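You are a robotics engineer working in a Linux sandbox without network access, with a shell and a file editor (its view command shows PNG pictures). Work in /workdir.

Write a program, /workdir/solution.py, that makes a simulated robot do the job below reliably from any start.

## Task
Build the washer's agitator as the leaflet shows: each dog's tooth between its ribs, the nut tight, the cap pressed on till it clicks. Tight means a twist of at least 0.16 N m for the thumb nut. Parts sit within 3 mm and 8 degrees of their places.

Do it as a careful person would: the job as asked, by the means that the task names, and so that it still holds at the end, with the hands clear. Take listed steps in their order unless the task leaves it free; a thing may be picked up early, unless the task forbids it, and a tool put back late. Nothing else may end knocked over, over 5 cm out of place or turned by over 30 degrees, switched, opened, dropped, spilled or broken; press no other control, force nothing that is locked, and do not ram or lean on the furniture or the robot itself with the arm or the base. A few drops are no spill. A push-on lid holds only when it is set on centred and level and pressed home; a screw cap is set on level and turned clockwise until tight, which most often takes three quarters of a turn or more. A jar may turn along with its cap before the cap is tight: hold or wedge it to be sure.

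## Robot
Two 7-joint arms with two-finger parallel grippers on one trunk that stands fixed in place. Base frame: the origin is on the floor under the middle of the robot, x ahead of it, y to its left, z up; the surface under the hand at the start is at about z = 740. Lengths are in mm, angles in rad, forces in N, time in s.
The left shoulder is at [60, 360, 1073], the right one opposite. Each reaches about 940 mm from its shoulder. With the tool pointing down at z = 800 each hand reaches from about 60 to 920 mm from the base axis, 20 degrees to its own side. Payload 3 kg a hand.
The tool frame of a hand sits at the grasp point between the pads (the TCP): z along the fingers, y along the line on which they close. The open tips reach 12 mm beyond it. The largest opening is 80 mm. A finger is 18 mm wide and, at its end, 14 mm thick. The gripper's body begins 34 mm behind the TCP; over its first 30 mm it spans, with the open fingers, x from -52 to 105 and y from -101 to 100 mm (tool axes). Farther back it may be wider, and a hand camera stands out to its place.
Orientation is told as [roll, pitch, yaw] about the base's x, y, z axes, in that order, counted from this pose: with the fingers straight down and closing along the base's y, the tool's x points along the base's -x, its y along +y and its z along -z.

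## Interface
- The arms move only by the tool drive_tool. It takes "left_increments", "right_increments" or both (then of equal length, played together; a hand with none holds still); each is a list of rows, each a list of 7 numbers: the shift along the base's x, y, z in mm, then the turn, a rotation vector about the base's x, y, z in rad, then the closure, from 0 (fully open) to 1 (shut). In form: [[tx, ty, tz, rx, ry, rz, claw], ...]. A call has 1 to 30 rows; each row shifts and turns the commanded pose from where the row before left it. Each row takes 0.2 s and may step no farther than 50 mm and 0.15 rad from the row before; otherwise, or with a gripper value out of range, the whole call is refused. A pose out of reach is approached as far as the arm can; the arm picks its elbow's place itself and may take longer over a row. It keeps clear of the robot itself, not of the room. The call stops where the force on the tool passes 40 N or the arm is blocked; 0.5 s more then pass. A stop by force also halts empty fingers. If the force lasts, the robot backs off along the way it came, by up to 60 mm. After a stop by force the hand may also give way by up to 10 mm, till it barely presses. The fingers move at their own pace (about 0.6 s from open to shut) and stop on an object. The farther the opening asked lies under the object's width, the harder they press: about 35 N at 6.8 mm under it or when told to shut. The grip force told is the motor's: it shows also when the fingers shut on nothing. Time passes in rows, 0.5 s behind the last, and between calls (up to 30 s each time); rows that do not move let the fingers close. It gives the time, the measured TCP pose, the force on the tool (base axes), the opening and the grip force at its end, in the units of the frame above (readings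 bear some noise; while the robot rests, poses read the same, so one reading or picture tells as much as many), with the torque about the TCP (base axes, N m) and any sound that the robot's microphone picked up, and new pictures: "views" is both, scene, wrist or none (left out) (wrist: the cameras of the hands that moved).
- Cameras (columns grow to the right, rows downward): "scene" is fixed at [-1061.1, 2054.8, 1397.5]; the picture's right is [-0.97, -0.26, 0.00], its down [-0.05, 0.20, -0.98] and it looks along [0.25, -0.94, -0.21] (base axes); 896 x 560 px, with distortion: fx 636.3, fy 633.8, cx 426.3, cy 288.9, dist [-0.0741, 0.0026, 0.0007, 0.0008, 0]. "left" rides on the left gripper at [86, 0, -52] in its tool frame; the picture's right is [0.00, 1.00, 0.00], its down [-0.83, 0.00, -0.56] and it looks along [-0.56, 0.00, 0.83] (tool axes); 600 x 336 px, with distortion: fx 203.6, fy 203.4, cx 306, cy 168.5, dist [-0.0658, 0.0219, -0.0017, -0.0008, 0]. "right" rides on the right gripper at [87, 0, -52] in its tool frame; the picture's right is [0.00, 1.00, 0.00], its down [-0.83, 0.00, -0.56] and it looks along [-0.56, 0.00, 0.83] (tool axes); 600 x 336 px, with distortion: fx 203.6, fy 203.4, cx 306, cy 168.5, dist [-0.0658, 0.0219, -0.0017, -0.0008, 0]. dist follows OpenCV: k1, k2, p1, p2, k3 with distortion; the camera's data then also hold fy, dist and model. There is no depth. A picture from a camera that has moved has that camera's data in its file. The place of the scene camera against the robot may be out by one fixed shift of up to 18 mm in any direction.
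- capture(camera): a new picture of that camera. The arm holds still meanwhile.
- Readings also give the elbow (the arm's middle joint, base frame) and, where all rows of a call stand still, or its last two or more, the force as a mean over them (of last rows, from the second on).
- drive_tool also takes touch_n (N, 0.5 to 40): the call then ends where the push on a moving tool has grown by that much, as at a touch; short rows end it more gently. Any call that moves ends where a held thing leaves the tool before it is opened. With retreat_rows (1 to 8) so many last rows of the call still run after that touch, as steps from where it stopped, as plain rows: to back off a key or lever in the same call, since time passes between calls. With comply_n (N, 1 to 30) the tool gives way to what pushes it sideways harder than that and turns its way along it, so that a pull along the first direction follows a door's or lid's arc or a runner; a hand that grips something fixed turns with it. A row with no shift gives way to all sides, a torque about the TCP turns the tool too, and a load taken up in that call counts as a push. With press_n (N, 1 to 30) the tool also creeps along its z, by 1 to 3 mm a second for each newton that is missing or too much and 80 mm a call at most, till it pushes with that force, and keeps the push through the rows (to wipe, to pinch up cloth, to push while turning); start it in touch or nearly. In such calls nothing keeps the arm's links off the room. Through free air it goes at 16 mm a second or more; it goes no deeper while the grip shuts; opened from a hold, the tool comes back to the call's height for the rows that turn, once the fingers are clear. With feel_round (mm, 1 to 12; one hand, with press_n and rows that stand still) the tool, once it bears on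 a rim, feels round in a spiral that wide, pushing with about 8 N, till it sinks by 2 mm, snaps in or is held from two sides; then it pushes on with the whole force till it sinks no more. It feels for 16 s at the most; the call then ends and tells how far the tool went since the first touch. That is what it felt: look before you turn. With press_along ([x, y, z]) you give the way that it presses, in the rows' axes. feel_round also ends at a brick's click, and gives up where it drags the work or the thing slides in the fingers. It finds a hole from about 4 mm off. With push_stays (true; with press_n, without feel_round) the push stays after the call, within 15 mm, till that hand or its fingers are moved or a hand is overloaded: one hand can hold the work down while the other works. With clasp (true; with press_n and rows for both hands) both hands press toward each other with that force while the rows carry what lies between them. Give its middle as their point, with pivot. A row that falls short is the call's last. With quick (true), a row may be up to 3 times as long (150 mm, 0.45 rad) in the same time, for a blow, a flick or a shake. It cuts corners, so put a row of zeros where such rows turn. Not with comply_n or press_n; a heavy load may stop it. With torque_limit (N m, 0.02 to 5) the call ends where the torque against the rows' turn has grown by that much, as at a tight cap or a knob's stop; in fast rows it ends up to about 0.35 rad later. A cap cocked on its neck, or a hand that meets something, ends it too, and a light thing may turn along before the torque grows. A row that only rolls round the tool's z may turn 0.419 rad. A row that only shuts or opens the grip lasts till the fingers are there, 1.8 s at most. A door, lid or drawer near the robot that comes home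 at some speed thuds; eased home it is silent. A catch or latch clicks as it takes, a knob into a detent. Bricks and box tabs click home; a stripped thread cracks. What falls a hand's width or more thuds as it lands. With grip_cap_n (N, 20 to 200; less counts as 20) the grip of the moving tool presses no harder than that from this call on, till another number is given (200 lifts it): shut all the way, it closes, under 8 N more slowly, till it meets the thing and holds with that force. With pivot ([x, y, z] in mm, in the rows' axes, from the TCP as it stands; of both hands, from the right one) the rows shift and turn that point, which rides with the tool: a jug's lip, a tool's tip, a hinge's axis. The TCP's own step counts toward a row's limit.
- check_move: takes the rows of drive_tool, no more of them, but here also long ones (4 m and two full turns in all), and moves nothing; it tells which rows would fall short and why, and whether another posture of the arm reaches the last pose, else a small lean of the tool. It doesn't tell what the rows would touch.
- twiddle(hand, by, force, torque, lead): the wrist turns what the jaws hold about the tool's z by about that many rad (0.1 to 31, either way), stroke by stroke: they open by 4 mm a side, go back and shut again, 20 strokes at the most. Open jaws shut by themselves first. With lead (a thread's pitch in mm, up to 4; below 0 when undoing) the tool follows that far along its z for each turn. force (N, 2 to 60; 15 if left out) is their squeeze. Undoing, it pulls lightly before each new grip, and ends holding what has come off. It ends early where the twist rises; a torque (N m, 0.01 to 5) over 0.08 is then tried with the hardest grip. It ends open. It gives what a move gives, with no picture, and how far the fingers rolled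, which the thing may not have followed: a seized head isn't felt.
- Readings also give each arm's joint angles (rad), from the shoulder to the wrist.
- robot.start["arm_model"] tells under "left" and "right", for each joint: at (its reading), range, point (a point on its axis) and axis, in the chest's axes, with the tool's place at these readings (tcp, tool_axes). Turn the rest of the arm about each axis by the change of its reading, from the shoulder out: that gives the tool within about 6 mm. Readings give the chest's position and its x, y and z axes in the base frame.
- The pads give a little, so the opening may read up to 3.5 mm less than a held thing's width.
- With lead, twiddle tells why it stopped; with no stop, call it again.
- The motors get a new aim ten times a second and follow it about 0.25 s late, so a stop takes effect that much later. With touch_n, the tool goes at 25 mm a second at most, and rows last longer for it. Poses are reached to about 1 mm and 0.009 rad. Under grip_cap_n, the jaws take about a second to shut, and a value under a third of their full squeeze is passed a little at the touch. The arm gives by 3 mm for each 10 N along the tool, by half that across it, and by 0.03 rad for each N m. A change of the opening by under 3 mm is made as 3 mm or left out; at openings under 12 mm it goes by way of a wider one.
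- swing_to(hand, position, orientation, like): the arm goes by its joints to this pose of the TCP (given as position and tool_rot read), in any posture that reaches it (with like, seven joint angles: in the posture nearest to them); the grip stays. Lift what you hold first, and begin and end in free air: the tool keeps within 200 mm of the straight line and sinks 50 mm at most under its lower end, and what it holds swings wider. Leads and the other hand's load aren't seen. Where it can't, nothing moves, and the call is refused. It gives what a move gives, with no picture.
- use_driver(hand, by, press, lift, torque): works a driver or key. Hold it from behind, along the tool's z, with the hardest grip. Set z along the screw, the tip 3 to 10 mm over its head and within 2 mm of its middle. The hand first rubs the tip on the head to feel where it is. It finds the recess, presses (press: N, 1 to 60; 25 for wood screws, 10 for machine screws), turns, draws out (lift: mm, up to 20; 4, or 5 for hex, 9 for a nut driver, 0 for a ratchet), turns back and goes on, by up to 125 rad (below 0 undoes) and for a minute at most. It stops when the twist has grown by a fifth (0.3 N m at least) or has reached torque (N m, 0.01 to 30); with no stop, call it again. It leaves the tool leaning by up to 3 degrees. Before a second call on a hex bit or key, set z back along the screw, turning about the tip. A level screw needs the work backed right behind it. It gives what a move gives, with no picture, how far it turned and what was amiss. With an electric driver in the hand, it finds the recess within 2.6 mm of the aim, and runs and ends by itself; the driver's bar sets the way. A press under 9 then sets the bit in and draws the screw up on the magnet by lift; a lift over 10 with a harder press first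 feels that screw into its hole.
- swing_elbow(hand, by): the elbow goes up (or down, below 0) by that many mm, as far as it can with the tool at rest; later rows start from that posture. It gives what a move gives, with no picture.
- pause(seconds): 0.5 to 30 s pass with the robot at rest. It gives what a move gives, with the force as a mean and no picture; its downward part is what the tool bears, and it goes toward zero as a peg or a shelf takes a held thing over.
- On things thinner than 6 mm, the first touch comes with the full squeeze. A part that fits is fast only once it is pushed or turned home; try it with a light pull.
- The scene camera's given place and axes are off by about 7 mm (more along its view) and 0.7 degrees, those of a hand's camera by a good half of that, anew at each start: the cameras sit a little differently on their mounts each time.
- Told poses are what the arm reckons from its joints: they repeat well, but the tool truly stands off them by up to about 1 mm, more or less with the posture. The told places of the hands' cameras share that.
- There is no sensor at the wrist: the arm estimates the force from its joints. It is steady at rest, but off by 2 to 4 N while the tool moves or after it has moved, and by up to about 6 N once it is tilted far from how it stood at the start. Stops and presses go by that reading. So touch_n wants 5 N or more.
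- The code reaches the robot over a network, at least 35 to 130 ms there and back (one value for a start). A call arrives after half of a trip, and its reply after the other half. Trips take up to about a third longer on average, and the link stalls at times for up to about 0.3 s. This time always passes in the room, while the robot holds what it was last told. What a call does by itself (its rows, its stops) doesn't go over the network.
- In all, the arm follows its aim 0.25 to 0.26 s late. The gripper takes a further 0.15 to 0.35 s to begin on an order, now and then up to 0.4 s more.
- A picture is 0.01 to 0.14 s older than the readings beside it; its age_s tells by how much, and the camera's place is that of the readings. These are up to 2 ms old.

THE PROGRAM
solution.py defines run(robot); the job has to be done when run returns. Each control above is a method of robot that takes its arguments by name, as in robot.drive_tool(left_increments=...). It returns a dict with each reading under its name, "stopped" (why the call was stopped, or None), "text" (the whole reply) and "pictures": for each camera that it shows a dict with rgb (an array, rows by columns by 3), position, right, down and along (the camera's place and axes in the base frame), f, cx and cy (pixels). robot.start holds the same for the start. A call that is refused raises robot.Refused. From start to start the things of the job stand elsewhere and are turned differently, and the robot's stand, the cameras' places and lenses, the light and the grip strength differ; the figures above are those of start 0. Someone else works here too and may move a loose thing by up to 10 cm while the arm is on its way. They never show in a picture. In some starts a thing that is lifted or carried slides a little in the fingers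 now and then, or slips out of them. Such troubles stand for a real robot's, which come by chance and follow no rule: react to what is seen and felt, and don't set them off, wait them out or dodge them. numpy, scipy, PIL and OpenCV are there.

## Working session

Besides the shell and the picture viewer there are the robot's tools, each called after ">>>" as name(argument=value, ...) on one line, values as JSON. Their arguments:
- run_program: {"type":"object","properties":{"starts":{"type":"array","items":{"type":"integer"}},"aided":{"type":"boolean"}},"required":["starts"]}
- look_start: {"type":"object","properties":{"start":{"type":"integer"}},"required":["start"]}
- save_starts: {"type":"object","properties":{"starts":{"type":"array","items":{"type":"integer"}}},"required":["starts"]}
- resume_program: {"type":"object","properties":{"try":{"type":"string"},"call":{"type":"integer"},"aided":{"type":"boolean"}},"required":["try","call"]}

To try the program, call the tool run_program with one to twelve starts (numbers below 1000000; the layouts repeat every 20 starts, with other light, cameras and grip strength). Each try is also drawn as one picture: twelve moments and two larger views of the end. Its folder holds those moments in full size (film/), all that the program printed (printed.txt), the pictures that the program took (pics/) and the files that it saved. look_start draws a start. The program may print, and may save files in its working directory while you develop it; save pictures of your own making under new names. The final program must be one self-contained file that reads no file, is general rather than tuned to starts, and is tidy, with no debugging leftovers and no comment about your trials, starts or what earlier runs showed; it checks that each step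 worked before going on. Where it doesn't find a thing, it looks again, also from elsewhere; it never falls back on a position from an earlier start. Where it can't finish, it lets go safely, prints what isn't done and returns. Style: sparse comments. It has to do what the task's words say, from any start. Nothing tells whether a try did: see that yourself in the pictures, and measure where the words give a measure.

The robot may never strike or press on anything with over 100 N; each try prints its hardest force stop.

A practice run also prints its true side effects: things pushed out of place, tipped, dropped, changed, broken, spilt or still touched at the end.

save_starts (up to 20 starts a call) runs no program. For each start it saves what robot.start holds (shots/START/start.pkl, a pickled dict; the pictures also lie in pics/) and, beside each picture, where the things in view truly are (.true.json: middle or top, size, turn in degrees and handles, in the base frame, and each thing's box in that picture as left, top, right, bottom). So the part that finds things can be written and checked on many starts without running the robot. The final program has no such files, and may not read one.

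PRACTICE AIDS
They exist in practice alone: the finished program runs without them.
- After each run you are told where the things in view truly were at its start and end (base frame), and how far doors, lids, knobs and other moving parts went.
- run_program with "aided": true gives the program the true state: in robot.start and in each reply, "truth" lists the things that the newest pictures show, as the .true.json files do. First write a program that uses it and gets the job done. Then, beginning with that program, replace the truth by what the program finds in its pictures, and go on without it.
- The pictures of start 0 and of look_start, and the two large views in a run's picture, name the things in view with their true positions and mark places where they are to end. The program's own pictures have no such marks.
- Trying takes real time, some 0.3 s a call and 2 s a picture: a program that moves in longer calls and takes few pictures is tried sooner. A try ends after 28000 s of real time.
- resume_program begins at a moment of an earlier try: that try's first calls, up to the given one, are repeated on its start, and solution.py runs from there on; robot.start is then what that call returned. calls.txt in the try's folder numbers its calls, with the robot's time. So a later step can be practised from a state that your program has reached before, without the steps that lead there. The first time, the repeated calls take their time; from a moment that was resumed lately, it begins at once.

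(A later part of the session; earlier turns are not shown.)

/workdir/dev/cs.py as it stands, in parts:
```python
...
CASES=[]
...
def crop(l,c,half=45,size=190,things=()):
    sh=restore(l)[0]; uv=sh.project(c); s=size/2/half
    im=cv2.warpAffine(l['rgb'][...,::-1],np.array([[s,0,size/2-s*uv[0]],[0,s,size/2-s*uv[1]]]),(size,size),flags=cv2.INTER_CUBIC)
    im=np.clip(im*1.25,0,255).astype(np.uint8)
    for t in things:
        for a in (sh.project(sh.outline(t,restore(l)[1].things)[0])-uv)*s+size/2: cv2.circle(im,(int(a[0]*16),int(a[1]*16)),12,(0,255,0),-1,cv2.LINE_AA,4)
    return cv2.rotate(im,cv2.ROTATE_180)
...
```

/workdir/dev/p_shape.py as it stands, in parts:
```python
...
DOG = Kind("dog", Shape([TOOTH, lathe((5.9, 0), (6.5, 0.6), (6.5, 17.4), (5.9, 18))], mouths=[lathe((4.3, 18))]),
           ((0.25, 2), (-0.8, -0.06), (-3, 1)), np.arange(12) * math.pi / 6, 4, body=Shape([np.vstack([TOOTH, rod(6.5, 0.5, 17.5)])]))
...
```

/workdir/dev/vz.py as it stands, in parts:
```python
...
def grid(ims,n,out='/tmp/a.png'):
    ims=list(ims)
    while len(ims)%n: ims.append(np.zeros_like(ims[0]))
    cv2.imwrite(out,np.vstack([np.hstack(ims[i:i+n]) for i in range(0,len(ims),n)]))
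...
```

```bash
cd /workdir/dev; cat p_hand.py
```

```text
# ---------------------------------------------------------------- moving

def hand_points(gap):
    """Points on the hand where it may meet something, in the tool's frame."""
    body = [box((-20, -101, -75), (20, 101, -34)), box((-52, -16, -82), (-27, 16, -46)), box((73, -13, -85), (108, 13, -52))]
    points = [(30, 0, -91), (45, 0, -85), (60, 0, -78)]
    for corners in finger_boxes(gap) + body:
        low, high = corners.min(0), corners.max(0)
        points += itertools.product(*(np.linspace(low[k], high[k], int((high[k] - low[k]) / step) + 2) for k, step in enumerate((20, 15, 45))))
    return np.array(points)


def vantage(at, distance, azimuth, tilt):
    """The station from which the hand's camera has a point in the middle of its picture."""
    R = pose_of(np.array([0, 0, 0, azimuth, tilt]))[1]
    return np.r_[at - R @ ([86.5, 0, -52] + distance * np.array([-0.56, 0, 0.83])), azimuth, tilt]


def carrying(grip, p, R):
    """The station that brings a part, gripped at this pose in the tool's frame, as near as can be to a pose."""
    tool = R @ grip.R.T
    azimuth = math.atan2(-tool[0, 1], tool[1, 1])
    station = np.array([0, 0, 0, azimuth, np.clip(math.atan2(-tool[:, 2] @ heading(azimuth), -tool[2, 2]), *TILTS)])
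    station[:3] = p - pose_of(station)[1] @ grip.p
    return station


class Hand:
    """One arm with its gripper and camera. Its grip is the part that it holds, in the tool's frame."""

    def __init__(self, robot, side):
        self.robot, self.side = robot, side
        self.chain = Chain(robot.start["arm_model"][side], np.array(robot.start["chest position"]))
        self.perches = np.array([(450, y, TABLE + 410) for y in ((400, 200) if side == "left" else (-330, -170))])
        self.camera = Camera()
        self.grip = None
        self.closure = 0.0
        self.clicks = 0
        self.aim = np.zeros(5)
        self.read(robot.start)
        self.aim = self.station

    def read(self, reply):
        self.text, self.stopped, self.pictures = reply["text"], reply["stopped"], reply.get("pictures")
        self.p = np.array(reply[self.side + "_position"], float)
        self.R = Rotation.from_euler("xyz", reply[self.side + "_tool_rot"]).as_matrix() @ DOWNWARD
        _, tilt, azimuth = reply[self.side + "_tool_rot"]
        self.station = np.r_[self.p, self.aim[3] + wrap(azimuth - self.aim[3]), tilt]
        self.gap = reply[self.side + "_finger_gap"]
        self.joints = np.array(reply[self.side + "_joint angles"])
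        self.clicks += bool(re.search("heard:.*(snap|click)", self.text))
        if self.grip and ("left the tool" in self.text or self.gap < 8):
            part, self.grip = self.held(), None
            raise Upset("the %s has slipped out of the fingers" % part.kind.name, part.p)

    def rows(self, stations, reach, angle=0.14):
        poses = [pose_of(s) for s in [self.aim] + between(np.array([self.aim, *stations]), reach, angle)]
        return [[*(p1 - p0), *turn_of(R1 @ R0.T)] for (p0, R0), (p1, R1) in zip(poses, poses[1:])] or [STILL]

    def increments(self, rows):
        return {self.side + "_increments": [[*map(float, row), self.closure] for row in rows]}

    def drive(self, rows, **options):
        """Plays the rows; tells whether they ran to their end."""
        for k in range(0, len(rows), 30):
            self.read(self.robot.drive_tool(**self.increments(rows[k:k + 30]), **options))
            if self.stopped or "out of reach" in self.text:
                return False
        return True

    def move(self, *stations, step=45):
        """Goes through free air by way of the stations."""
        rows = self.rows(stations, step) + [STILL]
        self.aim = np.array(stations[-1])
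        if not self.drive(rows):
            self.aim = self.station
            raise Upset("the %s hand did not get through: %s" % (self.side, self.stopped or "out of reach"))

    def jaws(self, gap):
        """Opens or shuts the fingers and waits for them."""
        self.grip, self.closure = None, 1 - min(gap, 80) / 80
        self.drive([STILL])

    def settle(self, station, step=45):
        """Goes to a station and takes out the error that the arm is left with."""
        station = np.r_[station[:3], self.aim[3] + wrap(station[3] - self.aim[3]), station[4]]
        self.move(station, step=step)
        for _ in range(3):
            p, R = pose_of(station)
            shift, twist = p - self.p, turn_of(R @ self.R.T)
            if np.linalg.norm(shift[:2]) < 0.4 and np.linalg.norm(twist) < 0.01:
                break
            self.drive([np.r_[shift.clip(-5, 5), twist.clip(-0.05, 0.05)] * 0.8, STILL])

    def lower(self, z, force, step=4):
        """Goes straight down to a height or to a touch."""
        goal = raised(self.aim, z - self.aim[2])
        rows = self.rows([goal], step)
        self.aim = goal
        if not self.drive(rows, touch_n=force):
            self.aim = raised(goal, self.p[2] - z) if "row's line" in self.text else self.station

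    def press(self, force, **options):
        self.drive([STILL] * 8, press_n=force, press_along=[0, 0, -1], **options)
        self.aim = self.station

    @property
    def safe_height(self):
        """The height from which on the fingers and what they hold pass over the assembly."""
        return HOVER + max(22, self.p[2] - self.held().p[2] if self.grip else 0)

    def rise(self):
        if self.aim[2] < self.safe_height - 5:
            self.move(no_lower(self.aim, self.safe_height), step=25)

    def twiddle(self, angle, lead, torque):
        """Screws on what the fingers hold, and leaves them open; tells whether the twist rose to the torque."""
        self.grip = None
        self.read(self.robot.twiddle(hand=self.side, by=angle, lead=lead, torque=torque))
        self.aim, self.closure = self.station, 1 - min(self.gap, 80) / 80
        return "rose to the torque" in (self.stopped or "")

    def look(self):
        self.drive([STILL], views="wrist")
        return Shot(self.pictures[self.side], self.camera, (self.p, self.R), self.gap)

    def held(self):
        return self.grip.copy().put(self.p + self.R @ self.grip.p, self.R @ self.grip.R)

    def hold(self, part):
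        self.grip = part.relative(self.p, self.R)

    def way(self, routes, room, costs):
        """The best way up, across and down into one of the routes: its merit, the route's number and all stations."""
        ways, owner = [], []
        for (k, route), whole in itertools.product(enumerate(routes), (-1, 0, 1)):
            swivel = wrap(route[0, 3] - self.aim[3]) + whole * 2 * math.pi
            route = route + [0, 0, 0, self.aim[3] + swivel - route[0, 3], 0]
            top = max(self.aim[2], route[0, 2])
            for least in {top, min(top, self.safe_height), TABLE + 340} if abs(swivel) < 5.5 else ():
                ways.append([no_lower(self.aim, least), no_lower(route[0], least), *route])
                owner.append(k)
        ways, points = np.array(ways), hand_points(80 * (1 - self.closure))
        if self.grip:
            points = np.vstack([points, self.grip.world(np.vstack(self.grip.shape.solids)[::5])])
        ease = self.chain.follow(np.tile(self.joints, (len(ways), 1)), np.insert(ways, 0, self.aim, axis=1), room)
        ease = np.minimum(ease, room.clearance(ways[:, :3], points) / 40)
        merit = np.minimum(ease, 0.3) - costs[owner] - 0.01 * abs(ways[:, 2, 3] - self.aim[3]) - 1e-4 * (ways[:, :2, 2].mean(1) - self.aim[2])
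        for k in [k for k in np.argsort(-merit) if ease[k] > 0.03][:5]:
            if "fall short" not in self.robot.check_move(**self.increments(self.rows(ways[k], 200, 0.7)[:30]))["text"]:
                return merit[k], owner[k], ways[k]
        return -np.inf, None, None

    def begin(self, routes, room, costs=0.0):
        """Picks the route that the arm follows best, in another posture if need be, and goes to its first station."""
        routes = np.array(routes)
        costs = np.zeros(len(routes)) + costs - np.min(costs)
        merit, number, way = self.way(routes, room, costs)
        gain = 0.25 if self.grip else 0.15
        if merit < 0.3 - gain:
            perched = np.array([[np.r_[perch, route[0, 3:]], no_lower(route[0], self.safe_height), *route]
                                for route in routes for perch in self.perches])
            postures, owner = self.chain.postures(perched[:, 0])
            ease = np.minimum(self.chain.ease(postures, room), self.chain.follow(postures, perched[owner], room))
            promise = np.minimum(ease, 0.3) + 0.05 * ease - costs[owner // len(self.perches)]
            for k in [k for k in np.argsort(-promise) if ease[k] > 0.03][:3]:
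                if promise[k] > merit + gain:
                    self.swing(perched[owner[k], 0], postures[k], room)
                    merit, number, way = self.way(routes, room, costs)
        if way is None:
            raise NoWay("the %s arm finds no way" % self.side)
        self.move(*way[:3])
        return number

    def rest(self, room, place):
        """Goes to a place high above everything, or part of the way, turned as suits the arm."""
        if np.linalg.norm(self.p - place) > 10:
            options = np.array(list(itertools.product((0, 0.5, 1), np.arange(-4, 5) * 0.5, (self.aim[4], 0.0))))
            stations = [[[*(place + short * (self.p - place) * [1, 1, 0]), self.aim[3] + a, tilt]] for short, a, tilt in options]
            way = self.way(np.array(stations), room, 0.5 * options[:, 0])[2]
            self.move(*([no_lower(self.aim, place[2])] if way is None else way))

    def park(self, room):
        self.rest(room, np.array([450, self.chain.side * 430, TABLE + 560]))

    def swing(self, station, posture, room):
        self.rest(room, station[:3])
        try:
            self.read(self.robot.swing_to(hand=self.side, position=station[:3].tolist(), like=posture.tolist(),
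                                          orientation=[0.0, float(station[4]), float(wrap(station[3]))]))
        except self.robot.Refused:
            return
        self.aim = self.station if self.stopped else station
        if self.stopped:
            raise Upset("the %s hand did not get through: %s" % (self.side, self.stopped))
```

```bash
cd /workdir/dev; cat p_job.py; cat d_wrap.py mk.sh mx.sh x_head.py lg.py
```

```text
# ---------------------------------------------------------------- the job

@dataclass(eq=False)
class Step:
    """How a kind of part is held, and where it belongs on its host.

    The tool takes it at the hold, leaning by the tilt, with the part turned by facing. The assembly is
    sighted from so far aside. The hand stops short of the seat where the rest is left to other means.
    """
    kind: Kind
    seats: list
    symmetry: int
    hold: tuple
    width: float
    opening: float
    tilt: float = 0.0
    aside: float = 0.0
    short: float = 0.0
    facing: float = 0.0
    host: Kind = BASE

    @property
    def grip(self):
        return Thing(self.kind, np.zeros(3), spin(self.facing)).relative(*pose_of(np.array([*self.hold, 0, self.tilt])))

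    def turns(self, R):
        return R @ spin(np.arange(self.symmetry) * 2 * math.pi / self.symmetry)

    def twist(self, part, other):
        """By how much a part is turned against another pose of it, in as far as that can be seen."""
        return wrap(part.yaw - other.yaw, 2 * math.pi / self.symmetry) if self.symmetry < ROUND else 0.0

    def leeway(self, shift, tip, yaw):
        return np.r_[np.resize(shift, 3), np.resize(tip, 2), yaw * (self.symmetry < ROUND)]


def on_shaft(height):
    return [(UP * height, np.eye(3))]


ROUND = 12
PINS = [(30 * heading(a) + 6 * UP, spin(a + QUARTER)) for a in (np.arange(4) + 0.5) * QUARTER]
STEPS = [Step(RING, on_shaft(79), ROUND, (2.5, 0, 16), 46.5, 66, tilt=rad(44), short=14),
         Step(CAM, on_shaft(88), 4, (2.5, 0, 22.6), 28.8, 48, tilt=rad(44), aside=70),
         *[Step(DOG, PINS, 1, (-2, 6, 22.4), 24.2, 42, tilt=rad(20), aside=25, facing=QUARTER, host=CAM)] * 4,
         Step(AUGER, on_shaft(75), ROUND, (0, 0, 100), 54.3, 72, aside=70),
         Step(BEARING, on_shaft(180), ROUND, (0, 0, 13.5), 30.8, 48),
         Step(NUT, on_shaft(188), ROUND, (0, 0, 14.5), 30.1, 46, short=8.4),
         Step(CAP, on_shaft(172), ROUND, (0, 0, 32), 56.4, 76, short=1.4)]
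LOOSE = (BASE, AUGER, CAM, CAP, RING, NUT, BEARING, DOG)
SIGHT_BIAS = 1.5
NUT_PITCH = 1.25
NUT_TORQUE = 0.25
FINE = (5, 3, 2, 1.5, 1.5)


def part_of(assembly, kind):
    return next(part for part in assembly.parts if part.kind is kind)


def seated(step, assembly, seat):
    """The step's part as it would sit on a seat of the assembly."""
    host = part_of(assembly, step.host)
    return Thing(step.kind, host.world(seat[0]), host.R @ seat[1])


class Builder:
    def __init__(self, robot):
        self.hands = [Hand(robot, "left"), Hand(robot, "right")]
        self.room = Room()
        self.clue = None
        self.fastened = set()

    @property
    def base(self):
        return self.room.all(BASE)[0]

    @property
    def holder(self):
        return next((hand for hand in self.hands if hand.grip), None)

    def call(self, side):
        """The hand on that side (left: positive), with the other one out of its way."""
        hand, other = self.hands if side > 0 else self.hands[::-1]
        other.park(self.room)
        return hand

    # ------------------------------------------------------------ looking

    def views(self, hand, at, distance, directions):
        """Shots of a point from those of the directions (azimuth and tilt, in degrees) that the arm can take."""
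        offsets = np.array([0, -0.35, 0.35, -0.7, 0.7])
        for azimuth, tilt in directions:
            try:
                hand.begin([[vantage(at, distance, rad(azimuth) + a, rad(tilt))] for a in offsets], self.room, 0.1 * abs(offsets))
            except NoWay:
                note('no view', at, azimuth, tilt)
                continue
            yield hand.look()

    def survey(self, side):
        """Finds the base, learns from it how the hand's camera is mounted, then finds the rest."""
        hand = self.call(side)
        for x, y in ((520, 120), (450, 0), (580, -60)):
            for wide in self.views(hand, np.array([x, side * y, TABLE]), 470, [(0, 34)]):
                if BASE not in [thing.kind for thing in self.room.update(wide, (TRAY, BASE))]:
                    continue
                shots = list(self.views(hand, self.base.p + UP * 115, 260, ((0, 34), (0, 0), (-90, 0), (-90, 34), (90, 34), (90, 0))))
                if len(shots) >= 4 and calibrate(shots, self.base, self.room.all(TRAY)):
                    hand.camera.doubt = 0.7
                    self.base.p[2] = TABLE
                    self.room.place_leaflet([wide, *shots])
                    self.room.update(wide, LOOSE)
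                    return
                hand.camera.mount[:] = 0
        raise Upset("the base is not found")

    def find(self, step):
        """A loose part for the step; where one is missing, it is looked for all over."""
        kind = step.kind
        side = 1 if kind in (RING, CAM, DOG) else -1
        spots = [self.clue] * (self.clue is not None) + [self.base.p] + [tray.p for tray in self.room.all(TRAY) if tray.p[1] * side > 0]
        spots += [np.array([x, side * y, TABLE]) for y in (200, -50, -300, 450) for x in (420, 620)]
        for at in spots if self.room.missing(kind) else ():
            for shot in self.views(self.call(at[1]), np.r_[at[:2], TABLE], 340, ((0, 20), (-90, 20), (90, 20))):
                self.room.update(shot, LOOSE)
                note('hunt', at, self)
                if not self.room.missing(kind):
                    return self.room.all(kind)[-1]
            if at is self.base.p:
                raise GiveUp("no hunt yet")
        if not self.room.all(kind):
            raise GiveUp("no %s is found" % kind.name)
        return self.room.all(kind)[0]

    def sight(self, shot, step, part):
        """The assembly with the step's host just where this shot shows it."""
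        assembly = self.base.copy()
        fit([shot], [part_of(assembly, step.host)], [3, 3, 3, 0.002, 0.002, 0.04], FINE, [assembly, part])
        return assembly

    def sight_held(self, hand, step, shot):
        """The part in the hand, which may have slid or tipped in the fingers."""
        level, tipped, axes = hand.held(), hand.held(), spin(hand.station[3])
        fit([shot], [level], step.leeway(3, 0.005, 0.05), FINE, self.room.things, axes)
        fit([shot], [tipped], step.leeway(6, (0.005, 0.15), 0.05), (10, 8, *FINE), self.room.things, axes)
        gain = shot.match(tipped) - shot.match(level)
        part = tipped if gain > 0.1 or gain > 0.01 and abs(turn_of(tipped.R @ level.R.T) @ axes[:, 1]) > rad(3) else level
        note('inhand', hand, level, shot.match(level), hand.held().local(level.p), 'tipped', tipped, gain, math.degrees(turn_of(tipped.R @ level.R.T) @ axes[:, 1]), part is tipped)
        if not shot.shows(part):
            raise Upset("the %s does not sit right in the fingers" % step.kind.name)
        hand.hold(part)
        return part

    # ------------------------------------------------------------ picking up

    def seats(self, step):
        """The free seats for the step's part, as poses in its host's frame, turned every way that fits."""
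        host = part_of(self.base, step.host)
        taken = [host.local(rider.p) for rider in host.riders if rider.kind is step.kind]
        return [(p, turned) for p, R in step.seats if all(np.linalg.norm(p - other) > 10 for other in taken) for turned in step.turns(R)]

    def descent(self, step, grip, part):
        """The stations from which the assembly is sighted, above the seated part's place and at it."""
        goal = carrying(grip, part.p, part.R)
        above = raised(goal, HOVER - part.p[2])
        return np.array([above + np.r_[step.aside * heading(goal[3]), 0, 0], above, goal])

    def descents(self, step, grip):
        """For each free seat, the descent to it and how cramped that is for the hand."""
        descents = np.array([self.descent(step, grip, seated(step, self.base, seat)) for seat in self.seats(step)])
        return descents, np.maximum(25 - self.room.without(self.base).clearance(descents, hand_points(step.opening)), 0) / 25

    def approach(self, hand, step, part):
        """Goes above a part, turned so that the arm can also take it to a seat; gives the part's axes as it is to be held."""
        turns = step.turns(part.R)
        grasps = np.array([carrying(step.grip, part.p, R) for R in turns])
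        picks = np.stack([raised(grasps, 130), grasps, raised(grasps, HOVER - part.p[2])], 1)
        clear = self.room.without(part).clearance(picks[:, :2], hand_points(step.opening))
        costs, usable = np.maximum(12 - clear, 0) / 40, np.flatnonzero(clear > 1)
        if not len(usable):
            raise Upset("there is no room for the fingers at the %s" % step.kind.name)
        routes, owner, totals = [], [], []
        for k, (descent, cramp), whole in itertools.product(usable, zip(*self.descents(step, step.grip)), (-1, 0, 1)):
            swivel = wrap(descent[0, 3] - grasps[k, 3]) + whole * 2 * math.pi
            if abs(swivel) < max(1.3, 5.5 / step.symmetry ** 0.6):
                routes.append(np.vstack([picks[k], descent + [0, 0, 0, grasps[k, 3] + swivel - descent[0, 3], 0]]))
                owner.append(k)
                totals.append(costs[k] + cramp)
        try:
            return turns[owner[hand.begin(routes, self.room, totals)]]
        except NoWay:
            note('pick only')
            return turns[usable[hand.begin(picks[usable], self.room, costs[usable])]]

    def pick(self, hand, step, part):
        R = self.approach(hand, step, part)
        hand.closure = 1 - step.opening / 80
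        for above, kinds in ((35, LOOSE), (22, [step.kind])):
            was = part.copy()
            if part not in self.room.update(hand.look(), kinds):
                self.room = self.room.without(part)
                raise Upset("the %s is not where it was" % step.kind.name, was.p)
            if np.linalg.norm(part.p - was.p) > 12 or abs(step.twist(part, was)) > 0.3:
                raise Upset("the %s has been moved" % step.kind.name)
            R = R @ spin(step.twist(part, was))
            grasp = carrying(step.grip, part.put(part.p, R).p, R)
            hand.settle(raised(grasp, above))
        note('pregrasp', hand, part)
        self.grasp(hand, part, grasp, step.width)
        hand.grip.p[1] = step.grip.p[1]

    def grasp(self, hand, part, station, width):
        """Goes down on a part from just above it and shuts the fingers."""
        self.room = self.room.without(part)
        for _ in range(2):
            if hand.p[2] > station[2] + 2:
                hand.lower(station[2], 8, 5)
        if hand.p[2] > station[2] + 2:
            raise Upset("the fingers meet something at the %s" % part.kind.name, part.p)
        hand.jaws(0)
        if abs(hand.gap - width) > 2.5:
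            raise Upset("the grip on the %s is not right" % part.kind.name, part.p)
        hand.hold(part)

    # ------------------------------------------------------------ mounting

    def aim(self, hand, step, seat, shot):
        """The descent that seats the held part, by where a shot shows the seat."""
        part = seated(step, self.sight(shot, step, hand.held()), seat)
        part.p[2] = seated(step, self.base, seat).p[2] + SIGHT_BIAS
        descent = self.descent(step, hand.grip, part)
        descent[:, 3] = hand.aim[3] + wrap(descent[:, 3] - hand.aim[3])
        note('aim', hand, part_of(self.sight(shot, step, hand.held()), step.host), (descent[0] - hand.station)[:2], math.degrees(descent[0, 3] - hand.aim[3]))
        return descent

    def line_up(self, hand, step, seat):
        """Sights the held part against the assembly and goes just above the seat; gives the station that seats it."""
        for _ in range(4):
            shot = hand.look()
            if self.base not in Room(self.room.things + [self.sight_held(hand, step, shot)]).update(shot, [BASE]):
                raise Upset("the base is not where it was")
            sighting, above, goal = self.aim(hand, step, seat, shot)
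            if np.linalg.norm(sighting[:2] - hand.p[:2]) < 8:
                break
            hand.move(sighting)
        else:
            raise Upset("the %s cannot be lined up" % step.kind.name)
        hand.move(above)
        if step.host is CAM:
            hand.settle(raised(goal, 15), 20)
            goal = self.aim(hand, step, seat, hand.look())[2]
        hand.settle(raised(goal, 14 if step.host is CAM else STUD_TOP + 4 - TABLE - seat[0][2]), 20)
        return goal

    def insert(self, hand, step, stop):
        """Lowers the held part to a height, and helps it on where it catches."""
        deepest = stop - (0 if step.kind is RING else 5)
        for push in (lambda: hand.lower(deepest, 7, 2 if step.kind is DOG else 4), lambda: hand.lower(deepest, 8, 2),
                     lambda: hand.press(12), lambda: hand.press(12, feel_round=4)):
            push()
            note('push', hand, hand.p[2] - stop)
            if hand.p[2] < stop + 2:
                return
        if hand.p[2] > stop + 4.5:
            raise Upset("the %s does not go on" % step.kind.name)

    def tighten(self, hand, seat_height):
        for _ in range(5):
            tight = hand.twiddle(20, NUT_PITCH, NUT_TORQUE)
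            note('twiddle', hand, hand.p[2] - seat_height, hand.stopped)
            if tight or hand.p[2] < seat_height - 3:
                break
        if not tight or hand.p[2] > seat_height + 2.5:
            raise GiveUp("the thumb nut does not get tight on its seat")
        self.fastened.add(NUT)

    def click_on(self, hand, clicks):
        for push in (lambda: hand.press(20), lambda: hand.press(30), lambda: hand.lower(hand.aim[2] - 15, 36, 1)):
            if hand.clicks == clicks:
                push()
                note('click', hand, hand.clicks - clicks)
        if hand.clicks == clicks:
            raise Upset("the cap does not click")
        self.fastened.add(CAP)

    def mount(self, hand, step):
        descents, cramp = self.descents(step, hand.grip)
        seat = self.seats(step)[hand.begin(descents, self.room, cramp)]
        goal, clicks = self.line_up(hand, step, seat), hand.clicks
        self.insert(hand, step, goal[2] + step.short)
        if step.kind is NUT:
            self.tighten(hand, goal[2])
        if step.kind is CAP:
            self.click_on(hand, clicks)
        hand.jaws(step.width + (8 if step.kind is DOG else 12))
        hand.move(raised(hand.aim, 35), step=10)
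        self.check(hand.look(), step, seat)
        hand.rise()
        note('after', hand, self.check(hand.look(), step, seat, False))

    def check(self, shot, step, seat, add=True):
        """Makes sure that the part sits on its seat, and counts it to the assembly."""
        if not add: keep = part_of(self.base, step.host).riders.pop()
        assembly = self.sight(shot, step, seated(step, self.base, seat))
        due = seated(step, assembly, seat)
        part = due.copy()
        fit([shot], [part], step.leeway((0.5, 0.5, 4), 0.03, 0.2), (8, *FINE), [assembly])
        note('check', part, part_of(assembly, step.host), due.local(part.p), math.degrees(step.twist(part, due)), math.degrees(math.acos(part.R[2, 2])), shot.match(part, [assembly]), shot.shows(part, [assembly]))
        part_of(self.base, step.host).riders.append(seated(step, self.base, (seat[0], np.eye(3) if step.kind is CAM else seat[1])))

    # ------------------------------------------------------------ the whole

    def withdraw(self, step):
        for hand in self.hands:
            hand.aim = hand.station if hand.stopped else hand.aim
            if hand.closure == 1 and not hand.grip:
                hand.jaws(step.opening)
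            hand.rise()

    def carry_out(self, step):
        swap = 1
        for _ in range(6):
            try:
                if not self.holder:
                    part = self.find(step)
                    self.pick(self.call(swap * part.p[1]), step, part)
                return self.mount(self.holder, step)
            except Upset as upset:
                note('UPSET', upset)
                self.clue = self.clue if upset.clue is None else upset.clue
                swap *= -1 if isinstance(upset, NoWay) else 1
                self.withdraw(step)
        raise GiveUp("the %s cannot be mounted" % step.kind.name)

    def build(self):
        try:
            for side in (1, -1):
                self.survey(side)
            note('surveyed', self)
            for step in STEPS:
                self.carry_out(step)
        except GiveUp as reason:
            print(reason)
        for hand in self.hands:
            hand.park(self.room)


def run(robot):
    Builder(robot).build()


# ---- development wrapper
import pickle, time, traceback
np.set_printoptions(precision=1, suppress=True, linewidth=200)
NOTES = open('notes.txt', 'w')
LOG, NOW = [], {'truth': [], 't': 0, 'calls': 0}
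_read, _look, _swing, _run = Hand.read, Hand.look, Hand.swing, run
KN = {k.name.split()[-1]: k for k in KINDS}
PERIOD = dict(base=QUARTER, cam=QUARTER, tray=math.pi, dog=2 * math.pi, leaflet=2 * math.pi)
def tthing(t):
    k = t['name'].split()[-1]; yaw = rad(t['yaw']); p = np.array(t['centre'][:2] + [t['foot_top_z'][0]], float)
    if k == 'dog': yaw += QUARTER; p -= 6 * heading(yaw)
    if k == 'tray': yaw += QUARTER
    if k == 'leaflet': yaw += QUARTER; p -= 95 * heading(yaw)
    return Thing(KN[k], p, spin(yaw))
def error(t):
    k = t.kind.name.split()[-1]
    c = [tthing(a) for a in NOW['truth'] if a['name'].split()[-1] == k]
    if not c: return ''
    b = min(c, key=lambda b: np.linalg.norm(b.p - t.p))
    raw = [a for a in NOW['truth'] if a['name'].split()[-1] == k][c.index(b)]
    return ('TILT%d ' % raw['tilt'] if raw['tilt'] else '') + 'err' + str(np.r_[t.p - b.p, np.degrees(wrap(t.yaw - b.yaw, PERIOD[k])) if k in PERIOD else 0])
def read(self, reply):
    NOW['t'] = reply['time_s']
    if reply.get('truth'): NOW['truth'] = reply['truth']
    extra = [l for l in reply['text'].split('\n') if not l.startswith(('left_', 'right_', 'chest', 'time_s', 'head pan', 'left joints', 'right joints', 'fingers rolled', 'strokes', 'stops so far')) and "row's line" not in l and 'twist at the wrist' not in l and l]
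    if extra and len(reply['text']) < 3000 and reply is not self.robot.start: note('TEXT', [l[:200] for l in extra][:3])
    _read(self, reply)
def look(self):
    shot = _look(self)
    LOG.append(dict(self.pictures[self.side], side=self.side, tcp=self.p, R=self.R, gap=self.gap, truth=NOW['truth'], q=self.joints, t=NOW['t'],
                    mount=self.camera.mount.copy(), wood=self.camera.wood, grip=self.grip and (self.grip.kind.name, self.grip.p, self.grip.R),
                    room=[[(p.kind.name, p.p, p.R) for p in t.parts] for t in NOW['b'].room.things]))
    return shot
def swing(self, *a):
    _swing(self, *a); note('swing', self.side, 'held' if self.grip else '')
_init = Builder.__init__
def init(self, robot):
    NOW['b'] = self; _init(self, robot)
Hand.read, Hand.look, Hand.swing, Builder.__init__ = read, look, swing, init
def show(a):
    if isinstance(a, Hand): return '%s%s az%.0f g%.1f' % (a.side[0], a.p, math.degrees(a.station[3]), a.gap)
    if isinstance(a, Thing): return '%s %s' % (a.kind.name.split()[-1], error(a))
    if isinstance(a, Builder): return ' '.join('%s%s' % (t.kind.name.split()[-1][:4], t.p[:2].round()) for t in a.room.things)
    if isinstance(a, float): return '%.2f' % a
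    return str(a)
def note(*a):
    print('%.0f #%d' % (NOW['t'], len(LOG) - 1), *map(show, a), file=NOTES, flush=True)
    if a[0] in ('UPSET', 'LOST'): print('%.0f #%d' % (NOW['t'], len(LOG) - 1), *[show(b)[:100] for b in a])
def run(robot):
    t = time.process_time()
    try: _run(robot)
    except Exception: print(traceback.format_exc()[-400:])
    print('cpu %.0f' % (time.process_time() - t))
    pickle.dump(LOG, open('log.pkl', 'wb'))
#!/bin/sh
cd /workdir/dev; cat p_kin.py p_shape.py p_shot.py p_room.py p_hand.py p_job.py "$@" > ../solution.py; python -c "import ast;ast.parse(open('../solution.py').read())"; wc -l ../solution.py
#!/bin/sh
cd /workdir/dev; cat p_kin.py p_shape.py p_shot.py p_room.py p_hand.py p_job.py am.py x_head.py "$@" > ../solution.py

from_am = None
def H(robot, side='left'):
    robot.start.setdefault('arm_model', AM)
    h = Hand(robot, side); h.closure = 1.0 if robot.start[side + '_grip_force'] > 5 else 1 - h.gap / 80
    return h
def P(h, t=''):
    print(t, h.p, np.degrees(h.station[3:]).round(1), h.gap, h.force, (h.stopped or '')[:150], [l[:200] for l in h.text.split('\n') if not l.startswith(('left_', 'right_', 'chest', 'left joints', 'right joints', 'stopped'))])
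def T(robot, name, near):
    r = robot.capture(camera='left')
    print('   truth', [(t['centre'], t['tilt'], t['yaw'], t['foot_top_z']) for t in r['truth'] if t['name'].endswith(name) and np.linalg.norm(t['centre'][:2] - near[:2]) < 25])
np.set_printoptions(precision=1, suppress=True, linewidth=200)
from dv import *
exec(open(DEV+'p_hand.py').read()); exec(open(DEV+'p_job.py').read())
def note(*a): pass
KNAME={k.name:k for k in KINDS}
def log(run,start=None):
    f=sorted(glob.glob(f'/workdir/runs/{run:03d}_start{"*" if start is None else start}/log.pkl'))[0]
    return pickle.load(open(f,'rb'))
def restore(l):
    cam=Camera(); cam.mount=l['mount'].copy(); cam.wood=l['wood']; cam.doubt=0.7 if l['mount'].any() else 7
    sh=shot(l,cam); things=[]
    for parts in l['room']:
        T=[Thing(KNAME[n],p,R) for n,p,R in parts]; T[0].riders=[t for t in T[1:] if t.kind is not DOG]; things.append(T[0])
        for t in T[1:]:
            if t.kind is DOG: part_of(T[0],CAM).riders.append(t)
    held=l['grip'] and Thing(KNAME[l['grip'][0]],l['tcp']+l['R']@l['grip'][1],l['R']@l['grip'][2])
    return sh,Room(things),held
def pic(l,scale=1.3,extra=(),dots=True):
    sh,room,held=restore(l)
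    return full(sh,(room.things+[held]*bool(held)+list(extra)) if dots else [],scale)
from am import AM
class Fake:
    Refused=KeyError
    def __init__(s,l):
        e=Rotation.from_matrix(l['R']@DOWNWARD).as_euler('xyz')
        s.start={'arm_model':AM,'chest position':[0,0,1073.],'text':'','stopped':None}
        for k in('left','right'): s.start.update({k+'_position':l['tcp'],k+'_tool_rot':e,k+'_finger_gap':l['gap'],k+'_wrist_force':[0,0,0],k+'_joint angles':l['q']})
    def check_move(s,**k): return {'text':'ok'}
def builder(l):
    b=Builder(Fake(l)); sh,b.room,held=restore(l); h=b.hands[l['side']=='right']; h.camera=sh.camera; h.closure=1-l['gap']/80
    if held: h.hold(held); h.closure=1
    return b,h
def terms(c,q,room):
    p,R,points,J=c.forward(q); elbow,wrist=points[:,3],points[:,5]
    links=np.stack([p-140*R[...,2],points[:,6],wrist,(3*wrist+elbow)/4,(wrist+elbow)/2],1)
    return dict(q=q[0],lim=np.minimum(q-c.low,c.high-q).min(),sv=np.linalg.svd(J,compute_uv=False)[0,-1].round(2),elbow=elbow[0].round(),links=room.distance(links)[0].round())
```

```bash
cd /workdir/dev; cat x_drop.py cs.py dv.py ed.py dry.py st.py; ls ../runs | tail -30
```

```text
def run(robot):
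    b = Builder(robot); rng = np.random.default_rng(int(abs(robot.start['left_position'][0]) * 10))
    for side in (1, -1): b.survey(side)
    variant = rng.integers(3); print('variant', variant); cases = []
    try:
      for n, step in enumerate(STEPS):
        try:
            part = b.room.all(step.kind)[0]; h = b.call(part.p[1]); b.pick(h, step, part)
            if variant >= 1 and n < 2 or variant == 2 and n == 6:
                b.mount(h, step); continue
            h.rise(); goal = np.r_[b.base.p[:2], h.aim[2:]]; f = rng.uniform(0.1, 1.05) if n % 2 else rng.uniform(0.55, 1.0)
            at = h.aim + (goal - h.aim) * f; more = (goal - h.aim) / np.linalg.norm(goal - h.aim)
            rows = h.rows([at - 90 * more * (f > 0.35)], 45); h.aim = at - 90 * more * (f > 0.35)
            inc = h.increments(rows); h.grip = None; h.closure = 1 - (step.width + 14) / 80; rows2 = h.rows([h.aim + 135 * more], 45.1); h.aim = h.aim + 135 * more
            k = h.side + '_increments'; h.read(robot.drive_tool(**{k: inc[k] + h.increments(rows2)[k]})); h.aim = h.station; h.jaws(70)
            first = len(LOG); name = step.kind.name.split()[-1]; seen = []
            for sh in b.views(h, np.r_[at[:2], TABLE], 340, ((0, 20), (-90, 20), (90, 20))): seen += NOW['truth']
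            known = [t.p for th in b.room.things for t in th.parts if t.kind is step.kind]
            new = [t for t in seen if t['name'].endswith(name) and all(np.linalg.norm(np.array(t['centre'][:2]) - p[:2]) > 12 for p in known)]
            if not new: print(name, 'unseen'); continue
            t = new[-1]; mid = len(LOG); c = np.array(t['centre'])
            list(b.views(b.call(c[1]), c + rng.normal(0, 6, 3), 200, ((0, 10), (-90, 10), (90, 10), (180, 10))))
            cases.append((name, first, mid, len(LOG), t, at))
            print(name, c - b.base.p, t['tilt'], end=';')
            b.room.things.append(Thing(Kind(step.kind.name if name != 'dog' else 'dog', step.kind.shape, step.kind.colour), c - step.kind.body.middle, np.eye(3)) if name != 'dog' else Thing(DOG, c - DOG.body.middle, np.eye(3)))
        except Upset as u:
            print('UPSET', str(u)[:50]); b.withdraw(step)
            if b.holder: b.holder.jaws(70)
    except Exception: print(traceback.format_exc()[-400:])
    pickle.dump(LOG, open('log.pkl', 'wb')); pickle.dump(cases, open('cases.pkl', 'wb'))
from lg import *
CASES=[]
for f in sorted(glob.glob('/workdir/runs/*/cases.pkl')):
    L=pickle.load(open(f.replace('cases','log'),'rb'))
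    for name,first,mid,last,t,at in pickle.load(open(f,'rb')):
        if last-mid<2 or any(c['t']['centre']==t['centre'] for c in CASES): continue
        CASES.append(dict(run=f.split('/')[-2],kind=KN[name],far=L[first:mid],near=L[mid:last],t=t,at=at,c=np.array(t['centre'],float)))
def crop(l,c,half=45,size=190,things=()):
    sh=restore(l)[0]; uv=sh.project(c); s=size/2/half
    im=cv2.warpAffine(l['rgb'][...,::-1],np.array([[s,0,size/2-s*uv[0]],[0,s,size/2-s*uv[1]]]),(size,size),flags=cv2.INTER_CUBIC)
    im=np.clip(im*1.25,0,255).astype(np.uint8)
    for t in things:
        for a in (sh.project(sh.outline(t,restore(l)[1].things)[0])-uv)*s+size/2: cv2.circle(im,(int(a[0]*16),int(a[1]*16)),12,(0,255,0),-1,cv2.LINE_AA,4)
    return cv2.rotate(im,cv2.ROTATE_180)
def half(c): return max(30,c['kind'].body.size*c['kind'].bulk*0.8)
if __name__=='__main__':
    ims=[]
    for i,c in enumerate(CASES):
        print(i,c['run'],c['kind'].name,c['t']['tilt'],len(c['far']),len(c['near']),end='; ')
        ims+=[crop(c['near'][k],c['c'],half(c)) for k in (0,1)]
    grid(ims,8)
import sys,os
DEV='/workdir/dev/'
exec(''.join(open(DEV+f).read() for f in ('p_kin.py','p_shape.py','p_shot.py','p_room.py')))
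import pickle
from ds import *
import vz
from vz import grid
np.set_printoptions(precision=3,suppress=True,linewidth=170)
def shot(l,cam): return Shot(l,cam,(l['tcp'],l['R']),l['gap'])
def tthing(t):
    k=t['name'].split()[-1]; yaw=rad(t['yaw']); p=np.array(t['centre'][:2]+[t['foot_top_z'][0]],float)
    if k=='dog': yaw+=QUARTER; p-=6*heading(yaw)
    if k=='tray': yaw+=QUARTER
    if k=='leaflet': yaw+=QUARTER; p-=95*heading(yaw)
    return Thing(KN[k],p,spin(yaw))
KN={k.name.split()[-1]:k for k in KINDS}
PERIOD=dict(base=QUARTER,cam=QUARTER,tray=math.pi,dog=2*math.pi,leaflet=2*math.pi)
def error(t,truth):
    k=t.kind.name.split()[-1]
    c=[tthing(a) for a in truth if a['name'].split()[-1]==k]
    if not c: return np.full(4,999.)
    b=min(c,key=lambda b:np.linalg.norm(b.p-t.p))
    return np.r_[t.p-b.p,np.degrees(wrap(t.yaw-b.yaw,PERIOD[k])) if k in PERIOD else 0]
def overlay(sh,things,size=600,half=None,gain=1.2,others=(),dots=True,reach=None):
    o=[sh.outline(t,[*things,*others]) for t in things]
    P=np.vstack([a[0] for a in o]); N=np.vstack([a[1] for a in o])
    uv=sh.project(P) if len(P) else np.array([[0,0],[600,336.]])
    c=(uv.max(0)+uv.min(0))/2; half=half or (uv.max(0)-uv.min(0)).max()/2+6; s=size/2/half
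    im=cv2.warpAffine(sh.picture['rgb'][...,::-1],np.array([[s,0,size/2-s*c[0]],[0,s,size/2-s*c[1]]]),(size,size),flags=cv2.INTER_CUBIC)
    im=np.clip(im*gain,0,255).astype(np.uint8)
    if dots:
        for a in (uv-c)*s+size/2: cv2.circle(im,(int(a[0]*16),int(a[1]*16)),16,(0,255,0),-1,cv2.LINE_AA,4)
    if reach and len(P):
        off,cl=sh.edges(P,N,reach)
        for a,w in zip((uv+N*off[:,None]-c)*s+size/2,cl):
            if w>0.1: cv2.circle(im,(int(a[0]*16),int(a[1]*16)),16,(0,0,255),-1,cv2.LINE_AA,4)
    return cv2.rotate(im,cv2.ROTATE_180)
def plane(sh,o,u,v,ur,vr,res=0.25,tick=10,gain=1.3):
    a=np.arange(ur[0],ur[1],res); b=np.arange(vr[1],vr[0],-res)
    X=np.array(o)+a[None,:,None]*np.array(u)+b[:,None,None]*np.array(v)
    im=sample(sh.picture['rgb'][...,::-1].copy(),sh.project(X))
    im=np.clip(im*gain,0,255).astype(np.uint8)
    if tick:
        ov=im.copy()
        for t in range(int(np.ceil(ur[0]/tick))*tick,int(ur[1]),tick):
            x=int((t-ur[0])/res); cv2.line(ov,(x,0),(x,im.shape[0]),(0,0,255) if t==0 else (0,255,0),1)
            for i in (im,ov): cv2.putText(i,str(t),(x+1,10),0,0.35,(255,0,0))
        for t in range(int(np.ceil(vr[0]/tick))*tick,int(vr[1]),tick):
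            y=int((vr[1]-t)/res); cv2.line(ov,(0,y),(im.shape[1],y),(0,0,255) if t==0 else (0,255,0),1)
            for i in (im,ov): cv2.putText(i,str(t),(0,y-1),0,0.35,(255,0,0))
        im=cv2.addWeighted(im,0.75,ov,0.25,0)
    return im
def calib(s,side):
    cam=Camera(); shots=[shot(l,cam) for l in get(s,'base',side)]
    b=tthing(true(s,'base'))
    fit(shots,[b],[20,20,1,0,0,0.2],(12,10,8,6,4,3,2,2,1.5),calibrate=True)
    return cam,b
def full(sh,things,scale=1,like=None):
    im=sh.picture['rgb'][...,::-1].copy()
    if like is not None: im=(im*(0.35+0.65*sh.likeness(like)[...,None])).astype(np.uint8)
    im=cv2.resize(im,None,fx=scale,fy=scale,interpolation=cv2.INTER_CUBIC)
    for t in things:
        for a in (sh.project(sh.outline(t,things)[0])+.5)*scale: 
            if 0<=a[1]<im.shape[0] and 0<=a[0]<im.shape[1]: im[int(a[1]),int(a[0])]=(0,255,0)
    return cv2.rotate(im,cv2.ROTATE_180)
def sub(f,a,b):
    s=open(f).read(); assert s.count(a)==1,(f,a,s.count(a)); open(f,'w').write(s.replace(a,b))
def block(f,a,b,new):
    s=open(f).read(); assert s.count(a)==1,(f,a,s.count(a)); i=s.index(a); j=s.index(b,i+len(a)) if b else len(s); open(f,'w').write(s[:i]+new+s[j:])
from lg import *
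import json,time,sys
class Sim:
    Refused=KeyError
    def __init__(s):
        s.c={k:Chain(AM[k],np.array([0,0,1073.])) for k in('left','right')}; s.q={k:s.c[k].at[None].copy() for k in s.c}; s.cmd={k:[a[0] for a in s.c[k].forward(s.q[k])[:2]] for k in s.c}
        s.start={'arm_model':AM,'chest position':[0,0,1073.],**s.reply()}; s.t=0
    def reply(s,text=''):
        r={'text':text,'stopped':None}
        for k in s.c:
            p,R=[a[0] for a in s.c[k].forward(s.q[k])[:2]]
            r.update({k+'_position':p,k+'_tool_rot':Rotation.from_matrix(R@DOWNWARD).as_euler('xyz'),k+'_finger_gap':40,k+'_joint angles':s.q[k][0]})
        return r
    def play(s,k,rows):
        q=s.q[k]; p,R=s.cmd[k]; ok=True
        for r in rows:
            n=int(max(np.linalg.norm(r[:3])/60,np.linalg.norm(r[3:6])/.3))+1
            for i in range(n):
                p=p+np.array(r[:3])/n; R=turn(np.array(r[3:6])/n)@R; q,g=s.c[k].inverse(q,p[None],R[None],4); ok&=g[0]
        return q,[p,R],ok
    def drive_tool(s,**kw):
        k='left' if 'left_increments' in kw else 'right'; rows=kw[k+'_increments']; s.t+=.2*len(rows)+.5
        s.q[k],s.cmd[k],ok=s.play(k,rows); return s.reply('' if ok else 'out of reach')
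    def check_move(s,**kw):
        k='left' if 'left_increments' in kw else 'right'; return {'text':'' if s.play(k,kw[k+'_increments'])[2] else 'fall short'}
    def swing_to(s,hand,position,like,orientation):
        s.q[hand]=np.array([like]); s.cmd[hand]=[a[0] for a in s.c[hand].forward(s.q[hand])[:2]]; s.t+=6; return s.reply()
def layout(n,rng):
    T={}
    for cam in('scene','left','right'):
        J=json.load(open(f'/workdir/shots/{n}/pics/000_{cam}.true.json'))
        for t in J if isinstance(J,list) else J['things']: T[t['name'],tuple(t['centre'])]=t
    things=[tthing(t) for t in T.values() if t['name'].split()[-1] in KN]
    for t in things:
        if t.kind in(BASE,CAM,DOG): t.put(t.p,spin(rng.uniform(0,7)))
    return Room(things)
EV=[]
_sw=Hand.swing
def swing(s,*a): EV.append('SWING-held' if s.grip else 'sw'); _sw(s,*a)
Hand.swing=swing
def note(*a): EV.append(a[0])
def dry(n,seed):
    rng=np.random.default_rng(seed); sim=Sim(); b=Builder(sim); b.room=layout(n,rng); EV.clear(); t0=time.time()
    for step in STEPS:
        if not b.room.all(step.kind) or step.kind is DOG and not [p for p in b.base.parts if p.kind is CAM]: continue
        part=b.room.all(step.kind)[0]; EV.append('|'+step.kind.name[-3:])
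        try:
            h=b.call(part.p[1]); R=b.approach(h,step,part); h.closure=1-step.opening/80; part.put(part.p,R); h.settle(carrying(step.grip,part.p,R)); b.room=b.room.without(part); h.closure=1; h.hold(part)
            D,cr=b.descents(step,h.grip); k=h.begin(D,b.room,cr); seat=b.seats(step)[k]; h.settle(D[k,1]); h.settle(D[k,2]); EV.append('%.0f'%math.degrees(wrap(h.aim[3]))) if step.kind is DOG else 0
            e=h.chain.ease(h.joints[None],b.room)[0]
            if e<0.1: EV.append('e%.2f'%e)
            h.jaws(step.opening); part_of(b.base,step.host).riders.append(seated(step,b.base,(seat[0],np.eye(3) if step.kind is CAM else seat[1]))); h.rise()
        except Upset as u:
            EV.append('UPSET '+str(u)+str(part.p[:2].round())); b.room=b.room.without(part); h.jaws(40); h.aim=h.station
            if step.kind is not DOG: break
    if any(k in ' '.join(EV) for k in('UPSET','held','e0','only')): print(n,seed,b.base.p[:2],'%.0fs cpu%.0f'%(sim.t,time.time()-t0),' '.join(EV),flush=True)
if __name__=='__main__':
    for n in range(int(sys.argv[1]),20,2): dry(n,int(sys.argv[2])*100+n)
import sys,glob,re,numpy as np,collections
D=collections.defaultdict(list)
for f in sorted(glob.glob('/workdir/runs/%s_*/notes.txt'%sys.argv[1])):
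    L=open(f).read().split('\n')
    for i,l in enumerate(L):
        if ' check ' in l:
            k=l.split()[3]; v=re.findall(r'\[([^\]]*)\]',l); tail=l.split(']')[-1].split()
            D[k,' after ' in L[i+1]].append([*map(float,v[-1].split()),*map(float,tail[:3]),tail[3]=='True',tail[3]=='None'])
np.set_printoptions(precision=2,suppress=True,linewidth=200)
for k in sorted(D): a=np.array(D[k])[:,2:]; print(k,len(a),'z,yaw,tilt,match,shown,none mean',a.mean(0),'min',a.min(0)[:4],'max',a.max(0)[:4])
018_start10
019_start10
020_start0
021_start0
021_start1
021_start2
022_start1
022_start2
022_start3
022_start4
022_start5
022_start6
022_start7
022_start8
023_start4
024_start1
025_start1
025_start2
025_start3
025_start4
025_start5
025_start7
025_start8
025_start9
026_start0
026_start11
026_start12
026_start14
026_start17
026_start6
```

```bash
cd /workdir/dev; export OMP_NUM_THREADS=1 OPENBLAS_NUM_THREADS=1; for d in ../runs/026_*; do echo $d; head -c 900 $d/printed.txt; echo; done; grep -h -B2 -A1 "UPSET.*slip" ../runs/02*/notes.txt | cut -c1-220; cat > t13.py <<'E'
from cs import *
ims=[]
for i,c in enumerate(CASES):
    print(i,c['kind'].name,c['t']['tilt'],c['t']['yaw'],c['c'],len(c['near']))
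    if c['kind'] is DOG and len(ims)<24: ims+=[crop(c['near'][k%len(c['near'])],c['c'],20,200) for k in range(4)]
grid(ims,8)
E
python t13.py
```

```text
../runs/026_start0
variant 2
dog [-15.1 168.1   5. ] 90;dog [ 1.9 68.1 21. ] 57;dog [ 1.9 68.1 21. ] 57;dog [ 18.9 130.1   9. ] 0;Traceback (most recent call last):
  File "solution.py", line 1211, in run
    part = b.room.all(step.kind)[0]; h = b.call(part.p[1]); b.pick(h, step, part)
           ~~~~~~~~~~~~~~~~~~~~~^^^
IndexError: list index out of range


../runs/026_start11
variant 1
UPSET the thrust ring has been moved
UPSET there is no room for the fingers at the dog
UPSET there is no room for the fingers at the dog
UPSET there is no room for the fingers at the dog
UPSET there is no room for the fingers at the dog
auger [  92.9 -266.6   47. ] 113;bearing [-50.  -90.8   8. ] 15;nut [  68.6 -111.8    8. ] 0;cap [ -40.4 -254.8   27. ] 180;
../runs/026_start12
variant 1
dog [-36.7 126.5   9. ] 0;dog [ 83.3 120.5   5. ] 90;dog [  4.3  28.5 101. ] 90;dog [ 13.4 132.1   5. ] 90;auger [  31.5 -383.7   48. ] 115;bearing [ -29.9 -106.1    7. ] 11;nut [ -42.9 -143.1    8. ] 0;cap [  -7.9 -169.1   28. ] 90;
../runs/026_start14
variant 1
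dog [-109.9  123.9    5. ] 90;dog [-20.9 124.9   9. ] 0;dog [ 47.1 146.9   5. ] 90;dog [  3.1  32.9 101. ] 97;auger [  51.4 -181.1   62. ] 7;UPSET there is no room for the fingers at the bearing
UPSET there is no room for the fingers at the thumb nut
cap [ -12.2 -122.2   23. ] 179;
../runs/026_start17
variant 0
ring [ -44.8 -208.3    8. ] 0;cam [106.8 170.7  20. ] 10;escent(step, grip, seated(step, self.base, seat)) for seat in self.seats(step)])
                                                                                             ~~~~~~~~~~^^^^^^
  File "solution.py", line 955, in seats
    host = part_of(self.base, step.host)
  File "solution.py", line 854, in part_of
    return next(part for part in assembly.parts if part.kind is kind)
StopIteration


../runs/026_start6
variant 0
ring [ -96.3 -189.4    8. ] 0;cam [  9.7 159.6  15. ] 9;escent(step, grip, seated(step, self.base, seat)) for seat in self.seats(step)])
                                                                                             ~~~~~~~~~~^^^^^^
  File "solution.py", line 955, in seats
    host = part_of(self.base, step.host)
  File "solution.py", line 854, in part_of
    return next(part for part in assembly.parts if part.kind is kind)
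StopIteration


332 #52 gripped l[467.2 280.  766.5] az-75 g24.4 dog err[0.1 1.5 3.5 0.5] 3.49
337 #52 TEXT ['heard: thud', 'stopped in row 21 (left hand): the held thing left the tool; the commanded pose is now the measured one']
337 #52 UPSET the dog has slipped out of the fingers
347 #53 hunt [443.  105.6 962. ] tray[493. 320.] tray[ 515. -258.] base[484.  39.] auge[ 573. -254.] cap[ 444. -323.] nut[ 413. -247.] bear[ 437. -180.] leaf[724. -94.]
0 dog 90 59.0 [433. 188. 745.] 4
1 dog 57 -112.0 [450.  88. 761.] 4
2 dog 0 -79.0 [467. 150. 749.] 4
3 auger 113 119.0 [ 677. -180.  787.] 4
4 bearing 15 -99.0 [535.  -5. 748.] 4
5 thumb nut 0 -55.0 [653. -26. 748.] 4
6 cap 180 89.0 [ 544. -169.  767.] 4
7 dog 0 -87.0 [425.  60. 749.] 4
8 dog 90 74.0 [545.  54. 745.] 4
9 dog 90 158.0 [466. -38. 841.] 4
10 dog 90 23.0 [476.  65. 745.] 4
11 auger 115 3.0 [ 492. -448.  788.] 4
12 bearing 11 -82.0 [ 431. -172.  747.] 4
13 thumb nut 0 -84.0 [ 418. -209.  748.] 4
14 cap 90 171.0 [ 452. -235.  768.] 4
15 dog 90 -95.0 [358.  65. 745.] 4
16 dog 0 95.0 [447.  66. 749.] 4
17 dog 90 160.0 [515.  88. 745.] 4
18 dog 97 74.0 [471. -26. 841.] 4
19 auger 7 -71.0 [ 519. -239.  802.] 4
20 cap 179 127.0 [ 457. -181.  763.] 4
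21 thrust ring 0 -91.0 [ 496. -230.  748.] 4
22 cam 10 -66.0 [647. 149. 760.] 4
23 thrust ring 0 -91.0 [ 504. -144.  748.] 4
24 cam 9 -92.0 [610. 205. 755.] 4
```

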